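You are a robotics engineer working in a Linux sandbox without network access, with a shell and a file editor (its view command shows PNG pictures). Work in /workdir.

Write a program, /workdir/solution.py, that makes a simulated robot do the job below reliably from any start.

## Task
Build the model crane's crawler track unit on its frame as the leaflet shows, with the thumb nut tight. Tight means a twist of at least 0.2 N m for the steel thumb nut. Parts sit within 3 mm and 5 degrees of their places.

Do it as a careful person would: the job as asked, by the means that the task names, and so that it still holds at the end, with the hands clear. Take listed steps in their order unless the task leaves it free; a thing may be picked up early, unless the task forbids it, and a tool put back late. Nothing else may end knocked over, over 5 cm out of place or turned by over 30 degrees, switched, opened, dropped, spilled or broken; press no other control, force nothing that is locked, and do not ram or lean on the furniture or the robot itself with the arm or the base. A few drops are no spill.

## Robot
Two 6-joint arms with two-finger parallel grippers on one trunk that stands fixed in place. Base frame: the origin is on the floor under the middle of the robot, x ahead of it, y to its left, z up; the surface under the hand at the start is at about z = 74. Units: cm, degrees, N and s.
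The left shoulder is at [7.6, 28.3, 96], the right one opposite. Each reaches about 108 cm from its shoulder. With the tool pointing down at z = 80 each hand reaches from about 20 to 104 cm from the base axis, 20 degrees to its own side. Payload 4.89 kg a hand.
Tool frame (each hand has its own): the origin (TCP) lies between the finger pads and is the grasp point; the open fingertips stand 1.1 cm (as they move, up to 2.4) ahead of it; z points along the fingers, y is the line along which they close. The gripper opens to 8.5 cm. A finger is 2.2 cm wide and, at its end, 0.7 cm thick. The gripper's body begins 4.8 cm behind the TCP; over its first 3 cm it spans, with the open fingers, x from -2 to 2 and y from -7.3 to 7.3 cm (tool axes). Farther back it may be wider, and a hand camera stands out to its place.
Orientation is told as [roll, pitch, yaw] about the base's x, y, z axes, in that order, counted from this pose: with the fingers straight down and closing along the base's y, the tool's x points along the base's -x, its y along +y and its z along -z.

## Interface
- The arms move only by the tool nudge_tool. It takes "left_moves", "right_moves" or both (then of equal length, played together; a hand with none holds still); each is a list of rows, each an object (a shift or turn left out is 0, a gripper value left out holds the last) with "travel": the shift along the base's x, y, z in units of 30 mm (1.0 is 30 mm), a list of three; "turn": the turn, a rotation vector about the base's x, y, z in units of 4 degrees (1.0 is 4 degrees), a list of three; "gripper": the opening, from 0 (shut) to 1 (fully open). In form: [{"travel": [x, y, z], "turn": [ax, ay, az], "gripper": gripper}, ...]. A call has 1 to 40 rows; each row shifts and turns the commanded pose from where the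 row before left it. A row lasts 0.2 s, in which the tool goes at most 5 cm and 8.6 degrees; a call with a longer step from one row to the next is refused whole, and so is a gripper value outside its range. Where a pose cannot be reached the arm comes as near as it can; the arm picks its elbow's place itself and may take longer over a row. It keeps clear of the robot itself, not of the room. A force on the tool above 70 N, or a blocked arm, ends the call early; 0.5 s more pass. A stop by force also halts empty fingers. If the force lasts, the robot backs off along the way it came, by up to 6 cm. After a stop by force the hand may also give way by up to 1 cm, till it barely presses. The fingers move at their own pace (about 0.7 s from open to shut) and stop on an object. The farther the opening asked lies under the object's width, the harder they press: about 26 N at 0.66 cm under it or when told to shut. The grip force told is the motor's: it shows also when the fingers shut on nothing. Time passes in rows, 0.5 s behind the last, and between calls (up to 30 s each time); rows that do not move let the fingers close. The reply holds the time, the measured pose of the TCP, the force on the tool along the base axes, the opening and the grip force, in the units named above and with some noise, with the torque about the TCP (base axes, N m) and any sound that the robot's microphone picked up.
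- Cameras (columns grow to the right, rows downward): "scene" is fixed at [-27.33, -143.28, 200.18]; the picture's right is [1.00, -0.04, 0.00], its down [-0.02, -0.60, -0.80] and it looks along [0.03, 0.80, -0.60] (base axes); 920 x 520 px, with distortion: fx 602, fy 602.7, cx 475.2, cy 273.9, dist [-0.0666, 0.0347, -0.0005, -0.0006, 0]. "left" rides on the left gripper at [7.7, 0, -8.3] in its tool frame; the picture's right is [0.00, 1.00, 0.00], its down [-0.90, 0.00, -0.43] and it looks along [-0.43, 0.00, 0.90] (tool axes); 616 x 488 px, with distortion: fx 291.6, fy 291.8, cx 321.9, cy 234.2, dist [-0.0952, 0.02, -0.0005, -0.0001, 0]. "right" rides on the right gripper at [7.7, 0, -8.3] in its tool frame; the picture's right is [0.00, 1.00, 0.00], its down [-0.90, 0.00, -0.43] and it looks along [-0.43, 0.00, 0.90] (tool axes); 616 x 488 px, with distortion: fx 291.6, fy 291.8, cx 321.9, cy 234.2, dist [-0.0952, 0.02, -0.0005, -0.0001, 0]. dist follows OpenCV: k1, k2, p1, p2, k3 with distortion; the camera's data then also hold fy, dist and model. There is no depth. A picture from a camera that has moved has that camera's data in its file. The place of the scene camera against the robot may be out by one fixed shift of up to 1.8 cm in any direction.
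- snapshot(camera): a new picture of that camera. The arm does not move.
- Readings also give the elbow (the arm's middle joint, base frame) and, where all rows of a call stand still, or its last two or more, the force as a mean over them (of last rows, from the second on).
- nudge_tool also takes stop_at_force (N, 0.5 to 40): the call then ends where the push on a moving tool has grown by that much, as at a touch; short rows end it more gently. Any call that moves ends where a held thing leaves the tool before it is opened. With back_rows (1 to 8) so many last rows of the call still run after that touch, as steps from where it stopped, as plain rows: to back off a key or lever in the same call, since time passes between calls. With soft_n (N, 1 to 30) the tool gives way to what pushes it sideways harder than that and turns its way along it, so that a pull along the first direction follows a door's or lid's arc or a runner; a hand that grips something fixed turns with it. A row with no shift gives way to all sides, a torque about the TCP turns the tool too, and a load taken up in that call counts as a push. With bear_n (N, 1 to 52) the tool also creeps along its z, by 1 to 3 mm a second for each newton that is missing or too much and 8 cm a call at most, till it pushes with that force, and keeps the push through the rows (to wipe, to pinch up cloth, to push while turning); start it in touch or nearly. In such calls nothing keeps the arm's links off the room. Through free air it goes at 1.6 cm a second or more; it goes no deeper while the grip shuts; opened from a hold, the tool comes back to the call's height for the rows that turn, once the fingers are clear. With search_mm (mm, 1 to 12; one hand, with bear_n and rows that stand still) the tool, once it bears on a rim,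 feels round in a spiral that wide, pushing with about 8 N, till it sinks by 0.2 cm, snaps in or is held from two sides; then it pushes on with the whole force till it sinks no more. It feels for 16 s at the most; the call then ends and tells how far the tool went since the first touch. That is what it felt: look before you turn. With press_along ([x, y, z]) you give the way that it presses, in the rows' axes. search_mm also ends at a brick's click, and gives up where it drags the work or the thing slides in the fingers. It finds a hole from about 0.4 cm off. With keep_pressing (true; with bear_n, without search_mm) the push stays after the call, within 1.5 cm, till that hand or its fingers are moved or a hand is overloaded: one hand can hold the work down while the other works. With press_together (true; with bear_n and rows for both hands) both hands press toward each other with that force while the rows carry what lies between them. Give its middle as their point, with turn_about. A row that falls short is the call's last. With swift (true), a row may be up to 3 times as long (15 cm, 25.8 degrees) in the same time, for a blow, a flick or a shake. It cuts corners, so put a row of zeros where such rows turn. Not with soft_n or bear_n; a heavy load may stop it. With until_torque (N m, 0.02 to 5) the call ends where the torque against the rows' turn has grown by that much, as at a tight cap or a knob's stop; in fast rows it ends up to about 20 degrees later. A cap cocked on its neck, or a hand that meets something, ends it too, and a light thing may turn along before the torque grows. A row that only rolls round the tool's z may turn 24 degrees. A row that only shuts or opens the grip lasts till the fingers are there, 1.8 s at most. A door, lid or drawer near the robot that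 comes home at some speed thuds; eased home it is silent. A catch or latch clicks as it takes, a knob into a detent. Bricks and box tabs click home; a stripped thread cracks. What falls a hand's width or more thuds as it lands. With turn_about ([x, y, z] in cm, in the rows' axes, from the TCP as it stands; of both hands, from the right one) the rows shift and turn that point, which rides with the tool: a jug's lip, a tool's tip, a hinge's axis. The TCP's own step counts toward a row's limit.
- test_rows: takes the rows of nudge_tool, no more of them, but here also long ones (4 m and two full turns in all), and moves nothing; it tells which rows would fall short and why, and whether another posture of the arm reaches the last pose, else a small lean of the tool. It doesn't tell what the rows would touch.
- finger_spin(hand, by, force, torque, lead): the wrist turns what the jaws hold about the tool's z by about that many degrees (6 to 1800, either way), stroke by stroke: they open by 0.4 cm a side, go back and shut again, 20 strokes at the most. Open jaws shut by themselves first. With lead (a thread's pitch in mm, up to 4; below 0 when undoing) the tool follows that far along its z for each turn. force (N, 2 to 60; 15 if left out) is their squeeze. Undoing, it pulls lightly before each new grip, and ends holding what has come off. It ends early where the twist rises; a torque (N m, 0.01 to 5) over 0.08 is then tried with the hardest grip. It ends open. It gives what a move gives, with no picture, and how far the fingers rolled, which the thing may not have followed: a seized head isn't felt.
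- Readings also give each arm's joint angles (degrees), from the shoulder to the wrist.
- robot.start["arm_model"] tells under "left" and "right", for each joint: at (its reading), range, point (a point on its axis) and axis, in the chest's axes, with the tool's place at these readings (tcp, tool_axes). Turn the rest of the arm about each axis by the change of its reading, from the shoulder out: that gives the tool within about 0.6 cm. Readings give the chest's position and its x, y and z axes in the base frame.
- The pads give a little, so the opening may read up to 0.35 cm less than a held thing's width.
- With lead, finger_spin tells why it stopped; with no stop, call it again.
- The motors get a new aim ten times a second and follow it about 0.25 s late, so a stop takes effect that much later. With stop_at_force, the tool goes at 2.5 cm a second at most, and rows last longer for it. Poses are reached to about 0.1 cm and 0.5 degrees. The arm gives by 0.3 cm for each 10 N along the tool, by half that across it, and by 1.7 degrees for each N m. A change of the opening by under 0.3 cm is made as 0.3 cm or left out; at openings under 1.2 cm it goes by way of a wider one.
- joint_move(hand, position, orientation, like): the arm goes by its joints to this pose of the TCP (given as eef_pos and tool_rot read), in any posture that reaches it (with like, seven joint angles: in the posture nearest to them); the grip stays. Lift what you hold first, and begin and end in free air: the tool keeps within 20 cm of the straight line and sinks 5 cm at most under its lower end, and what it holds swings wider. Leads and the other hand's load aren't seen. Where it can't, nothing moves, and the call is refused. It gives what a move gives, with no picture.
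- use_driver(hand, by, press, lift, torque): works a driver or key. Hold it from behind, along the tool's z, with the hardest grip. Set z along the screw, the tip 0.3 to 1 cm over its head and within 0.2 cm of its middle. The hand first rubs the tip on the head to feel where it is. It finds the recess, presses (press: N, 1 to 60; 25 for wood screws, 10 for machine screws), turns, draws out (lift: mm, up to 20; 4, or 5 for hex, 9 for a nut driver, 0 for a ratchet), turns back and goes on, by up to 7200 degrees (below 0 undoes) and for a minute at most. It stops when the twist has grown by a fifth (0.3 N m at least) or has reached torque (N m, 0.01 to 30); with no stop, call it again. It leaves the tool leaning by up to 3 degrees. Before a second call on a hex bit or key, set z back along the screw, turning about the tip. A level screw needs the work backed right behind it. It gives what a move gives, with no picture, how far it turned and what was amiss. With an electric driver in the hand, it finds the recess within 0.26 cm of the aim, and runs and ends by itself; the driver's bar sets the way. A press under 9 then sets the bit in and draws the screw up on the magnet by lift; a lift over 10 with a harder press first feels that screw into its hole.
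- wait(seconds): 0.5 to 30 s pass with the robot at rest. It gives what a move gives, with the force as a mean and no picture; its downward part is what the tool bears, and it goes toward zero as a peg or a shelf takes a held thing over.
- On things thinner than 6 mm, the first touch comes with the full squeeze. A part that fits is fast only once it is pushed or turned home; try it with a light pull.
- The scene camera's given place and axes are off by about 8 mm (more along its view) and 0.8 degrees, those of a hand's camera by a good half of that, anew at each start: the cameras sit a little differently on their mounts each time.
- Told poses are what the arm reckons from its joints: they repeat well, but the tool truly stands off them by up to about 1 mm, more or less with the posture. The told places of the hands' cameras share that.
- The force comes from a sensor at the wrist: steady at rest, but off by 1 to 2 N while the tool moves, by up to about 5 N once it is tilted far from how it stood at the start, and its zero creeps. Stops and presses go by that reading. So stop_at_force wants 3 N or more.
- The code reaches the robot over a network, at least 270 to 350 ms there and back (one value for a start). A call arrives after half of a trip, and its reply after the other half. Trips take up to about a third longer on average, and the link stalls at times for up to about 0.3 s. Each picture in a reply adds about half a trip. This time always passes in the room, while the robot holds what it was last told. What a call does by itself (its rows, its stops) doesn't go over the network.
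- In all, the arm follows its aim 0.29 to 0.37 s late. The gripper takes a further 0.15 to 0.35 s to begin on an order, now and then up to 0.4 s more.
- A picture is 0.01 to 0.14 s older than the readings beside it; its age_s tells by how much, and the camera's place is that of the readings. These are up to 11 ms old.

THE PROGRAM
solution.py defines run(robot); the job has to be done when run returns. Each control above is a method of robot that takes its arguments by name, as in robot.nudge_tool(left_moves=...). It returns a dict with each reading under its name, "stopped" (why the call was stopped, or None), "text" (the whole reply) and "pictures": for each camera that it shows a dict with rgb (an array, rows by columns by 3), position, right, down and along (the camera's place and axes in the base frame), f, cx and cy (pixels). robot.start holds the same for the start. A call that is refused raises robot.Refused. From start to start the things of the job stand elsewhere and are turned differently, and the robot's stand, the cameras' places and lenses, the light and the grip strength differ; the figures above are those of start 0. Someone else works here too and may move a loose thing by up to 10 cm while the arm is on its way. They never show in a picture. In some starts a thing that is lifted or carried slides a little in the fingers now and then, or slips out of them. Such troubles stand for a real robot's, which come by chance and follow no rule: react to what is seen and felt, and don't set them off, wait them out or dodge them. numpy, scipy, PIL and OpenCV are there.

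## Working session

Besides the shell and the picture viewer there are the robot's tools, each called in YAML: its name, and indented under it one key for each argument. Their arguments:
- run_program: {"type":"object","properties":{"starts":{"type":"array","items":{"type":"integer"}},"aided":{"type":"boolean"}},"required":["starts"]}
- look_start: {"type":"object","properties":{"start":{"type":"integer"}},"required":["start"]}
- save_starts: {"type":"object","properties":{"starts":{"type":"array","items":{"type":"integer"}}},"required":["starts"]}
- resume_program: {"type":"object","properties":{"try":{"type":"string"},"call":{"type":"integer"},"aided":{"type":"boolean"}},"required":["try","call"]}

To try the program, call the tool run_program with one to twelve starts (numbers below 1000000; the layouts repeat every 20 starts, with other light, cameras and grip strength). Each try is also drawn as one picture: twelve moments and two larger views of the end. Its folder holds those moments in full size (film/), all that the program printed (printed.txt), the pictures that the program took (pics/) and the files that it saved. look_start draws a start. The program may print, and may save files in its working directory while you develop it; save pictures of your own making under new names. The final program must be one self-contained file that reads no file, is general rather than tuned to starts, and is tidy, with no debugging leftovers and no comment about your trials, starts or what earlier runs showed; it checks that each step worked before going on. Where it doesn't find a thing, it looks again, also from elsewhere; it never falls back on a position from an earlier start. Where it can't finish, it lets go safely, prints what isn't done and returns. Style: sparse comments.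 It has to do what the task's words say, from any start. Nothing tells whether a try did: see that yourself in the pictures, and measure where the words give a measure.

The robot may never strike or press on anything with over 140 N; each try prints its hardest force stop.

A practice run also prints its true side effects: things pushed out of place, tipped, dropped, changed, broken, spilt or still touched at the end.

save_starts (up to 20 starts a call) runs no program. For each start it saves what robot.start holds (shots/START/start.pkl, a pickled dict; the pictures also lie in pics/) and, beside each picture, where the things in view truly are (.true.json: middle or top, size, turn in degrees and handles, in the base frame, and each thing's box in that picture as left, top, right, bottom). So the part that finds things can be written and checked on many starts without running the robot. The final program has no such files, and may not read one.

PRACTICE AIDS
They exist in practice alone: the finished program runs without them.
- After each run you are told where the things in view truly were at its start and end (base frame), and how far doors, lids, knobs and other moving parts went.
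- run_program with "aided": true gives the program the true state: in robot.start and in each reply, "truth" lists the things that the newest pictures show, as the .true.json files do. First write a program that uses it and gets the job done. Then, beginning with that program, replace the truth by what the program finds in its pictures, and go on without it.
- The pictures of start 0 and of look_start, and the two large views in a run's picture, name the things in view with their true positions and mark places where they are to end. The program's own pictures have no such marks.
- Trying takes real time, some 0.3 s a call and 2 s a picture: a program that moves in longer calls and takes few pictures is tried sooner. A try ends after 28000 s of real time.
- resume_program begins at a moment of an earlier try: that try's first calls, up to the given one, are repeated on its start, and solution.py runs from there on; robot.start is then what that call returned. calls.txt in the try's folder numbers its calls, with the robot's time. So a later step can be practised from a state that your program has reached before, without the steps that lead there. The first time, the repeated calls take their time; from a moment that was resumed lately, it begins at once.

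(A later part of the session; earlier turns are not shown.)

```bash
cd /workdir && ls && ls src dev && wc -l src/* dev/*.py && cat src/a_geometry.py
```

```text
base.py
build.py
dev
m.png
m2.png
mont.py
pics
runs
sh.sh
shots
solution.py
src
start0
truth_all.txt
truthlist.py
dev:
hooks.py
lib.py
m1.py
m2.py
m3.py
t1.py
t2.py
t3.py
v0.py
x0.npy
x_aided.py
x_collect.py
x_grid.py
x_offsets.py

src:
a_geometry.py
b_vision.py
c_arm.py
d_job.py
  261 src/a_geometry.py
  186 src/b_vision.py
  121 src/c_arm.py
  287 src/d_job.py
   82 dev/hooks.py
   31 dev/lib.py
   34 dev/m1.py
   56 dev/m2.py
   28 dev/m3.py
   14 dev/t1.py
   10 dev/t2.py
    8 dev/t3.py
   88 dev/v0.py
    8 dev/x_aided.py
   24 dev/x_collect.py
   12 dev/x_grid.py
   35 dev/x_offsets.py
 1285 total
"""Builds the model crane's crawler track unit. Lengths are in cm, forces in N."""
import cv2
import numpy as np
from scipy.optimize import least_squares
from scipy.spatial.transform import Rotation

EX, EY, UP = np.eye(3)
TOOL_DOWN = np.diag([-1.0, 1.0, -1.0])


class Stuck(Exception):
    """A step cannot be finished."""


# ---------------------------------------------------------------- geometry

def unit(v):
    return v / np.maximum(np.linalg.norm(v, axis=-1, keepdims=True), 1e-12)


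def rot(degrees):
    return cv2.Rodrigues(np.radians(np.asarray(degrees, float)))[0]


def rotvec(R):
    return Rotation.from_matrix(R).as_rotvec(degrees=True)


def wrap(angle, period=360.0):
    return (angle + period / 2) % period - period / 2


def bearing(v):
    return np.degrees(np.arctan2(v[1], v[0]))


def swing(a, b):
    """The shortest rotation vector that takes direction a to direction b."""
    axis = np.cross(a, b)
    return unit(axis) * np.degrees(np.arctan2(np.linalg.norm(axis), a @ b))


class Pose:
    def __init__(self, p=(0, 0, 0), R=None):
        self.p = np.array(p, float)
        self.R = np.eye(3) if R is None else R

    def __call__(self, points):
        return np.asarray(points) @ self.R.T + self.p

    def __matmul__(self, other):
        return Pose(self(other.p), self.R @ other.R)

    def __add__(self, shift):
        return Pose(self.p + shift, self.R)

    def local(self, points):
        return (points - self.p) @ self.R

    def inverse(self):
        return Pose(-self.p @ self.R, self.R.T)

    def turned(self, degrees):
        return Pose(self.p, rot(degrees) @ self.R)

    @property
    def tilt(self):
        return np.degrees(np.arccos(min(1.0, abs(self.R[2, 2]))))


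def polar(radius, degrees):
    a = np.radians(degrees)
    return np.stack([radius * np.cos(a), radius * np.sin(a)], -1)


def circle(radius, x=0.0, y=0.0):
    return polar(radius, np.linspace(0, 360, max(12, int(30 * radius)), endpoint=False)) + (x, y)


def rectangle(a, b, x=0.0, y=0.0):
    return np.array([(a, b), (-a, b), (-a, -b), (a, -b)]) + (x, y)


def oval(radius, half):
    end = polar(radius, np.linspace(0, 180, 25)) + (0, half)
    return np.vstack([end, -end])


def toothed(tooth, count):
    return np.vstack([np.array(tooth) @ rot(UP * 360 * k / count)[:2, :2].T for k in range(count)])


def cleated(radius, half, rise, width, count):
    run = 2 * half + np.pi * radius
    points = []
    for s in np.arange(count // 2) * 2 * run / count:
        out = polar(1.0, np.degrees(max(s - 2 * half, 0) / radius))
        foot = radius * out + (0, min(s, 2 * half) - half)
        side = width / 2 * np.array([-out[1], out[0]])
        points += [foot - side, foot - side + rise * out, foot + side + rise * out, foot + side]
    return np.vstack([points, -np.array(points)])


def along(loop, z=0.0, spacing=0.28):
    """Points and tangents along a closed polygon."""
    points, tangents = [], []
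    for a, b in zip(loop, np.roll(loop, -1, 0)):
        n = int(np.ceil(np.linalg.norm(b - a) / spacing))
        points += [(*(a + (b - a) * (k + 0.5) / n), z) for k in range(n)]
        tangents += [(*unit(b - a), 0.0)] * n
    return np.array(points), np.array(tangents)


def box_distance(P, low, high):
    q = np.maximum(np.array(low) - P, P - np.array(high))
    return np.linalg.norm(np.maximum(q, 0), axis=-1) + np.minimum(q.max(-1), 0)


def extruded(across, above):
    return np.hypot(np.maximum(across, 0), np.maximum(above, 0)) + np.minimum(np.maximum(across, above), 0)


# ---------------------------------------------------------------- the kit

class Shape:
    """A flat part: an outline with holes, drawn out along z to both sides of its origin."""
    CELL = 0.025

    def __init__(self, name, height, outline, holes, period, colour, bevel=0.0, is_round=False):
        self.name, self.height, self.period, self.colour = name, height, period, colour
        self.is_round = is_round
        self.half = np.abs(outline).max(0)
        self.radius = np.linalg.norm(outline, axis=1).max()
        self.is_long = self.half[1] > 2 * self.half[0]
        loops = [along(outline, height / 2 - bevel)] + [along(hole[::-1], height / 2) for hole in holes]
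        self.points, self.tangents = (np.vstack(part) for part in zip(*loops))
        self.normals = np.cross(self.tangents, UP)
        self.open_wall = np.concatenate([np.full(len(p), len(p) > 20) for p, _ in loops])
        self.hull = np.vstack([along(outline, z)[0] for z in (-height / 2, height / 2)])
        self.corner = -self.half - 2.0
        image = np.zeros((-2 * self.corner[::-1] / self.CELL).astype(int) + 1, np.uint8)
        cv2.fillPoly(image, [np.rint((p - self.corner) / self.CELL).astype(np.int32) for p in [outline] + holes], 1)
        outside, inside = (cv2.distanceTransform(m, cv2.DIST_L2, 5) for m in (1 - image, image))
        self.field = (outside - inside).T * self.CELL

    def distance(self, P):
        near = np.clip(P[..., :2], self.corner, -self.corner - self.CELL)
        cell = np.rint((near - self.corner) / self.CELL).astype(int)
        across = self.field[cell[..., 0], cell[..., 1]] + np.linalg.norm(P[..., :2] - near, axis=-1)
        return extruded(across, np.abs(P[..., 2]) - self.height / 2)

    def edges(self, eye):
        """Points and tangents of the edges that show from the eye."""
        flip = np.array([1.0, 1.0, 1.0 if eye[2] > 0 else -1.0])
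        rays = unit(eye - self.points * flip)
        facing = (rays * self.normals).sum(1)
        sliver = self.open_wall & (facing > 0.005) & (facing < 0.09)
        top = ~sliver & (self.open_wall | (rays[:, 2] * flip[2] > 0.3))
        bottom = self.open_wall & (facing >= 0.09)
        points = [self.points[top] * flip, self.points[bottom] * flip * (1, 1, -1)]
        tangents = [self.tangents[top], self.tangents[bottom]]
        away = np.linalg.norm(eye[:2])
        if self.is_round and away > 0.4 * np.linalg.norm(eye) + self.radius:
            graze = np.degrees(np.arccos(self.radius / away))
            for xy in polar(self.radius, bearing(eye) + np.array([-graze, graze])):
                points.append([(*xy, z * self.height) for z in (-0.4, -0.3, -0.2, 0.2, 0.3, 0.4)])
                tangents.append([UP] * 6)
        return np.vstack(points), np.vstack(tangents)


def wheel(name, radius, colour):
    holes = [circle(0.413)] + [circle(0.119 * radius, *xy) for xy in polar(0.58 * radius, np.arange(0, 360, 60))]
    return Shape(name, 1.8, circle(radius), holes, 60, colour, bevel=0.1, is_round=True)


SPAN = 6.3
SPROCKET = Shape("drive sprocket", 1.8, toothed([(1.78, -0.29), (2.2, -0.157), (2.2, 0.157), (1.78, 0.29)], 12),
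                 [rectangle(0.468, 0.468)], 90, "orange")
IDLER = wheel("idler wheel", 2.2, "yellow")
ROAD_WHEEL = wheel("road wheel", 1.7, "grey")
TRACK = Shape("crawler track", 1.8, cleated(2.58, SPAN, 0.12, 0.5, 46), [oval(2.235, SPAN)], 180, "black")
GUARD = Shape("guard plate", 0.8, rectangle(1.4, 7.2),
              [circle(0.33, -0.5, SPAN), circle(0.33, -0.5, -SPAN), circle(0.33, 0.6, 0)], 360, "green")
NUT = Shape("thumb nut", 1.4, circle(1.275), [circle(0.312)], 0, "grey", is_round=True)


class FrameShape:
    """The frame. Its origin is on the plate's top, x points to the stud and y to the square shaft."""
    name = "track frame"
    radius = SPAN + 2.8
    # x, y, top, radius, radius of the bright end face
    POSTS = [(-0.5, -2.1, 1.7, 0.4, 0.285), (-0.5, 2.1, 1.7, 0.4, 0.285), (0, -SPAN, 2.5, 0.3, 0.185),
             (0, SPAN, 2.5, 0.3, 0.185), (1.1, 0, 3.8, 0.3, 0.2),
             (0, -SPAN, 1.85, 0.4, 0), (0, SPAN, 1.85, 0.6, 0), (1.1, 0, 1.85, 0.6, 0)]

    def __init__(self):
        loops = [along(oval(2.797, SPAN), spacing=0.5)]
        loops += [along(circle(face, x, y), top) for x, y, top, _, face in self.POSTS if face]
        self.points, self.tangents = (np.vstack(part) for part in zip(*loops))

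    def distance(self, P):
        x, y, z = np.moveaxis(P, -1, 0)
        plate = extruded(np.hypot(x, np.maximum(np.abs(y) - SPAN, 0)) - 2.8, z)
        return np.min([plate] + [extruded(np.hypot(x - a, y - b) - r, z - top) for a, b, top, r, _ in self.POSTS], 0)

    def edges(self, eye):
        facing = ((eye - self.points) * np.cross(self.tangents, UP)).sum(1)
        shown = (facing < 0) | (self.points[:, 2] > 0)
        return self.points[shown], self.tangents[shown]


FRAME = FrameShape()
BOARD_LOW, BOARD_HIGH = np.array([-9.0, -26.0, -1.9]), np.array([16.0, 26.0, -0.6])


class Body:
    """A shape at a pose, with the share of its edges that the pictures bore out."""

    def __init__(self, shape, pose, score=1.0):
        self.shape, self.pose, self.score = shape, pose, score

    def distance(self, P):
        return self.shape.distance(self.pose.local(P))


# ---------------------------------------------------------------- the hand

MAX_OPENING = 8.5


def fingertip(opening):
    """How far the fingertips stand ahead of the TCP."""
    return np.sqrt(5.75 ** 2 - (opening / 2 - 0.57) ** 2) - 3.3


def slab(first, second, n=5):
    """Points that fill the solid between two sections (z, x from, x to, y from, y to)."""
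    u, v, w = np.mgrid[0:1:n * 1j, 0:1:n * 1j, 0:1:n * 1j].reshape(3, -1, 1)
    s = np.array(first) * (1 - u) + np.array(second) * u
    return np.c_[s[:, 1:2] * (1 - v) + s[:, 2:3] * v, s[:, 3:4] * (1 - w) + s[:, 4:5] * w, s[:, 0]]


def finger_slabs(opening):
    a, tip = opening / 2, fingertip(opening)
    # Pad, inner link and outer link, as sections (z, half width, inner y, outer y).
    links = [[(tip, 1.1, a, a + 0.75), (tip - 1.8, 1.1, a, a + 0.85), (tip - 3.75, 1.1, a, a + 1.3)],
             [(tip - 3.8, 1.95, a + 0.15, a + 1.5), (-7.8, 1.95, 0.7, 2.2)],
             [(tip - 4.2, 1.35, a + 1, a + 3.1), (-4.8, 1.35, a, 0.6 * a + 4.8), (-7.8, 1.35, 2, 0.3 * a + 5.8)]]
    return [slab((z0, -x0, x0, s * in0, s * out0), (z1, -x1, x1, s * in1, s * out1))
            for link in links for (z0, x0, in0, out0), (z1, x1, in1, out1) in zip(link, link[1:]) for s in (-1, 1)]


PALM = slab((-5.4, -2, 2, -2.5, 2.5), (-7.8, -3.5, 3.5, -4, 4))
WRIST = np.vstack([PALM, slab((-7.3, 6.3, 10.2, -2.2, 2.2), (-11.5, 6.3, 10.2, -2.2, 2.2)),
                   slab((-7.5, -5.5, 3.8, -3.8, 3.8), (-18, -4.5, 4.5, -4.5, 4.5)),
                   slab((-18, -5, 5, -5, 5), (-30, -5.5, 5.5, -5.5, 5.5))])


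def hand_points(opening):
    return np.vstack(finger_slabs(opening) + [WRIST])
```

```bash
cd /workdir && cat src/b_vision.py src/c_arm.py
```

```text
# ---------------------------------------------------------------- vision

class View:
    """A picture with its camera. The mount corrects the camera's told pose."""
    BINS = 8

    def __init__(self, picture, mount=Pose()):
        self.rgb = np.ascontiguousarray(picture["rgb"])
        self.size = np.array(self.rgb.shape[1::-1])
        u, _, vt = np.linalg.svd(np.array([picture["right"], picture["down"], picture["along"]], float).T)
        self.told = Pose(picture["position"], u @ vt)
        self.camera = self.told @ mount
        self.focal = np.array([picture["f"], picture.get("fy", picture["f"])])
        self.centre = np.array([picture["cx"], picture["cy"]])
        self.dist = np.array(picture.get("dist", np.zeros(5)), float)
        self.free = np.zeros(self.rgb.shape[:2], np.uint8)
        self.free[4:-4, 4:-4] = 1
        self.tool = None
        smooth = cv2.GaussianBlur(self.rgb.astype(np.float32), (0, 0), 0.6)
        self.gx, self.gy = (cv2.Scharr(smooth, cv2.CV_32F, *d) / 32 for d in ((1, 0), (0, 1)))
        self.noise = float(np.median(np.linalg.norm(self.gx, axis=2)))
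        self._response = None

    def project(self, X):
        q = self.camera.local(X)
        x, y = (q[..., k] / np.maximum(q[..., 2], 0.5) for k in (0, 1))
        k1, k2, p1, p2, k3 = self.dist
        r = np.minimum(x * x + y * y, 4.0)
        bent = [x * k + 2 * p1 * x * y + p2 * (r + 2 * x * x), y * k + 2 * p2 * x * y + p1 * (r + 2 * y * y)]
        return np.stack(bent, -1) * self.focal + self.centre

    def project_edges(self, X, T):
        uv = self.project(X)
        t = unit(self.project(X + 0.01 * T) - uv)
        return uv, np.c_[t[:, 1], -t[:, 0]]

    def mask_hand(self, tool, opening):
        self.tool = tool
        for points in finger_slabs(opening) + [PALM]:
            hull = cv2.convexHull(np.rint(self.project(tool(points))).astype(np.int32))
            cv2.fillConvexPoly(self.free, hull, 0)
            cv2.polylines(self.free, [hull], True, 0, 7)

    def shows(self, X):
        uv = np.clip(np.rint(self.project(X)), 0, self.size - 1).astype(int)
        return self.free[uv[..., 1], uv[..., 0]] > 0

    def colours(self, X):
        """Colours at a grid of points."""
        uv = self.project(X).astype(np.float32)
        return cv2.remap(cv2.GaussianBlur(self.rgb, (0, 0), 1.0), uv[..., 0], uv[..., 1], cv2.INTER_LINEAR)

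    @property
    def response(self):
        """For each direction, how clearly an edge runs that way near each pixel."""
        if self._response is None:
            xx, xy, yy = ((a * b).sum(2) for a, b in ((self.gx, self.gx), (self.gx, self.gy), (self.gy, self.gy)))
            strength = np.sqrt(xx + yy)
            crest = (strength / (cv2.dilate(strength, np.ones((3, 3))) + 1e-3)) ** 4
            weight = np.clip((strength - 2 * self.noise) / (4 + 2 * self.noise), 0, 1) * crest * self.free
            angle = 0.5 * np.arctan2(2 * xy, xx - yy)
            maps = [weight * np.cos(angle - np.pi * k / self.BINS) ** 8 for k in range(self.BINS)]
            self._response = np.array([cv2.GaussianBlur(cv2.dilate(m, np.ones((3, 3))), (0, 0), 0.8) for m in maps])
        return self._response


class Match:
    """The picture edges that lie within reach (pixels) of a body's visible edges."""

    def __init__(self, view, body, others, reach):
        local, T = body.shape.edges(body.pose.local(view.camera.p))
        X = body.pose(local)
        sight = X[:, None] + unit(view.camera.p - X)[:, None] * np.arange(0.2, 6, 0.15)[:, None]
        unhidden = body.distance(sight).min(1) > -0.03
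        shown = unhidden & view.shows(X)
        for other in others:
            shown &= other.distance(sight).min(1) > 0.05
        self.view, self.possible, self.shown = view, unhidden.sum(), shown.sum()
        uv, n = view.project_edges(X, T @ body.pose.R.T)
        steps = np.arange(-reach - 0.75, reach + 0.76, 0.25)
        scan = (uv[:, None] + steps[:, None] * n[:, None]).astype(np.float32)
        gx, gy = (cv2.remap(g, scan[..., 0], scan[..., 1], cv2.INTER_CUBIC) for g in (view.gx, view.gy))
        nx, ny = n.T[:, :, None, None]
        across, aslant = np.linalg.norm(gx * nx + gy * ny, axis=2), np.linalg.norm(gx * ny - gy * nx, axis=2)
        mid = across[:, 3:-3]
        peak = (mid >= across[:, 2:-4]) & (mid >= across[:, 4:-2])
        peak &= (mid > 1.5 + 2 * view.noise) & (mid > 1.7 * aslant[:, 3:-3])
        merit = peak * np.sqrt(mid) * np.exp(-(steps[3:-3] / reach) ** 2)
        row, k = np.arange(len(X)), merit.argmax(1) + 3
        a, b, c = across[row, k - 3], across[row, k], across[row, k + 3]
        offset = steps[k] + np.clip(0.375 * (a - c) / np.minimum(a - 2 * b + c, -1e-6), -0.5, 0.5)
        found = shown & peak.any(1)
        self.local, self.normals, self.seen = local[found], n[found], (uv + offset[:, None] * n)[found]

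    def errors(self, pose):
        return ((self.view.project(pose(self.local)) - self.seen) * self.normals).sum(1)


def agreement(matches, pose):
    good = sum((np.abs(m.errors(pose)) < 0.9).sum() for m in matches)
    return good / max(sum(m.shown for m in matches), 0.4 * sum(m.possible for m in matches))


def solve(errors, sigma, scale):
    """Robust least squares over pixel errors, with a Gaussian prior on the step."""
    def residuals(x):
        e = errors(x * sigma) / scale
        return np.r_[np.sign(e) * np.sqrt(np.log1p(e * e)), x]
    return least_squares(residuals, np.zeros(len(sigma)), max_nfev=10).x * sigma


LEVEL = np.array([1.0, 1.0, 0.04, 0.1, 0.1, 20.0])
FREE = np.array([1.0, 1.0, 0.5, 10.0, 10.0, 20.0])


def refine(body, views, others=(), sigma=FREE, axes=np.eye(3), reaches=(4, 2.5, 1.5, 1.5)):
    """Fits a body to the edges in the views; sigma is its freedom along and about the axes."""
    def stepped(x):
        return (pose + axes @ x[:3]).turned(axes @ x[3:])

    pose = body.pose
    for reach in reaches:
        matches = [Match(view, Body(body.shape, pose), others, reach) for view in views]
        pose = stepped(solve(lambda x: np.concatenate([m.errors(stepped(x)) for m in matches]), sigma, reach / 3))
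    return Body(body.shape, pose, agreement(matches, pose))


def grid(half, step, first=EX, second=EY):
    a, b = np.meshgrid(*[np.arange(-half, half + 1e-6, step)] * 2)
    return a.reshape(-1, 1) * first + b.reshape(-1, 1) * second


def search(shape, poses, shifts, views, keep=4):
    """Tries each pose at each shift and returns the bodies that fit best."""
    found = []
    for pose in poses:
        total, count = np.zeros(len(shifts)), 1
        for view in views:
            X, T = shape.edges(pose.local(view.camera.p))
            stride = 1 + 2 * (len(X) // 300)
            X, T = pose(X[::stride]), T[::stride] @ pose.R.T
            uv, n = view.project_edges(X, T)
            moved = view.project(pose.p + shifts) - view.project(pose.p)
            width, height = view.size
            way = np.rint(np.arctan2(n[:, 1], n[:, 0]) / np.pi * view.BINS).astype(int) % view.BINS
            shown = view.shows(X)
            index = (way * width * height + np.rint(uv).astype(int) @ (1, width))[shown]
            total += view.response.take(index[:, None] + np.rint(moved).astype(int) @ (1, width), mode="clip").sum(0)
            count += max(shown.sum(), 0.6 * len(X))
        found.append(Body(shape, pose + shifts[total.argmax()], total.max() / count))
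    return sorted(found, key=lambda body: -body.score)[:keep]


def best(bodies):
    return max(bodies, key=lambda body: body.score)


def calibrate(views, frame, mount, others):
    """Finds the camera's mount and the frame's pose together."""
    def apply(x):
        new = mount @ Pose(x[:3], rot(x[3:6]))
        for view in views:
            view.camera = view.told @ new
        return new, (frame + x[6:9]).turned(x[9:])

    def errors(x):
        pose = apply(x)[1]
        return np.concatenate([m.errors(pose) for m in matches])

    matches = []
    for view in views:
        view.camera = view.told @ mount
        poses = [(frame + UP * z).turned(UP * a) for z in np.arange(-1.2, 1.3, 0.2) for a in (-2, -1, 0, 1, 2)]
        rough = search(FRAME, poses, grid(2.4, 0.1), [view], 1)[0]
        alone = refine(rough, [view], others, np.array([1, 1, 1, 0.5, 0.5, 3]))
        matches.append(Match(view, alone, others, 1.5))
    sigma = np.array([0.6, 0.6, 0.6, 0.5, 0.5, 0.5, 1, 1, 1, 0.05, 0.05, 3])
    for scale in (20, 4, 1):
        mount, frame = apply(solve(errors, sigma, scale))
    for reach in (2.5, 1.5, 1.5):
        matches = [Match(view, Body(FRAME, frame), others, reach) for view in views]
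        mount, frame = apply(solve(errors, sigma, reach / 3))
    return mount, Body(FRAME, frame, agreement(matches, frame))


# ---------------------------------------------------------------- the arms

def attitude(heading, lean=(0, 0, 0)):
    return rot(lean) @ rot(UP * heading) @ TOOL_DOWN


class Arm:
    WRIST_BEHIND = 24.2
    REACH = 90.5
    CAMERA = np.array([7.7, 0.0, -8.3])
    STILL = {"travel": [0.0, 0.0, 0.0]}

    def __init__(self, robot, side):
        self.robot, self.side, self.reading = robot, side, robot.start
        chest = Pose(robot.start["chest position"], np.array(robot.start["chest axes"], float).T)
        self.shoulder = chest(robot.start["arm_model"][side]["point"][0])
        self.rest = Pose(chest([43.0, 37.0 if side == "left" else -37.0, 9.0]), TOOL_DOWN)
        self.aim = self.tool
        self.mount = Pose()
        self.sittings = []
        self.frame = None

    def read(self, name):
        return np.array(self.reading[f"{self.side}_{name}"], float)

    @property
    def tool(self):
        R = Rotation.from_euler("xyz", self.read("tool_rot"), degrees=True).as_matrix()
        return Pose(self.read("eef_pos"), R @ TOOL_DOWN)

    @property
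    def opening(self):
        return float(self.read("gripper_width"))

    @property
    def force(self):
        return self.read("wrist_force")

    def stretch(self, pose):
        """From the shoulder to the wrist."""
        return pose.p - self.WRIST_BEHIND * pose.R[:, 2] - self.shoulder

    def angles(self, pose):
        """Heading, counted the way the wrist turns, and lean."""
        lean = swing(-UP, pose.R[:, 2])
        middle = bearing(self.stretch(pose))
        return middle + wrap(bearing(-rot(-lean) @ pose.R[:, 0]) - middle), lean

    def reaches(self, pose):
        stretch = self.stretch(pose)
        return 28 < np.linalg.norm(stretch) < self.REACH and abs(self.angles(pose)[0] - bearing(stretch)) < 152

    def play(self, rows, **options):
        for k in range(0, len(rows), 40):
            self.reading = self.robot.nudge_tool(**{self.side + "_moves": rows[k:k + 40]}, **options)
            if self.reading["stopped"]:
                self.aim = self.tool
                return False
        return True

    def rows(self, goals, step):
        rows, last = [], self.aim
        for goal in goals:
            start = last
            (h0, lean0), (h1, lean1) = self.angles(start), self.angles(goal)
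            turn = abs(h1 - h0) + np.linalg.norm(lean1 - lean0)
            n = int(max(np.linalg.norm(goal.p - start.p) / step, turn / min(8.0, 5 * step))) + 1
            for t in np.arange(1, n + 1) / n:
                pose = Pose(start.p + t * (goal.p - start.p), attitude(h0 + t * (h1 - h0), lean0 + t * (lean1 - lean0)))
                rows.append({"travel": ((pose.p - last.p) / 3).tolist(),
                             "turn": (rotvec(pose.R @ last.R.T) / 4).tolist()})
                last = pose
        return rows

    def move(self, *goals, step=4.0, opening=None, hold=2, **options):
        """Moves through the goals; False if the move was stopped."""
        rows = self.rows(goals, step)
        if opening is not None:
            rows[0]["gripper"] = float(opening / MAX_OPENING)
        self.aim = goals[-1]
        return self.play(rows + [self.STILL] * hold, **options)

    def go(self, *goals, **options):
        """A move through free air, repeated once if the tool ends off its goal."""
        for route in (goals, goals[-1:]):
            if not self.move(*route, **options):
                return False
            off = self.aim.inverse() @ self.tool
            if np.linalg.norm(off.p) < 0.25 and np.linalg.norm(rotvec(off.R)) < 0.8:
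                return True
            self.aim = self.tool
        return False

    def settle(self, goal, tolerance, tries=4):
        """Trims the aim until the tool stands over the goal."""
        for _ in range(tries):
            off, turn = goal.p - self.tool.p, rotvec(goal.R @ self.tool.R.T)
            if np.linalg.norm(off * (1, 1, 0.2)) < tolerance and np.linalg.norm(turn * (0.4, 0.4, 1)) < 8 * tolerance:
                break
            self.move((self.aim + 0.8 * off).turned(0.8 * turn))

    def grip(self, opening):
        return self.play([{"gripper": float(min(1.0, opening / MAX_OPENING))}] + [self.STILL] * 2)

    def spin(self, **options):
        self.reading = self.robot.finger_spin(hand=self.side, **options)
        self.aim = self.tool

    def look(self):
        view = View(self.robot.snapshot(camera=self.side)["pictures"][self.side], self.mount)
        sitting = view.told.inverse() @ self.tool
        self.sittings.append(np.r_[sitting.p, rotvec(sitting.R)])
        usual = np.median(self.sittings, 0)
        view.mask_hand(view.told @ Pose(usual[:3], rot(usual[3:])), self.opening)
        return view

    def viewpoint(self, target, distance, R, aside=18.0):
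        """The tool pose whose camera has the target so many degrees off the tool's axis."""
        return Pose(target - R @ (distance * rot(-EY * aside) @ UP + self.CAMERA), R)
```

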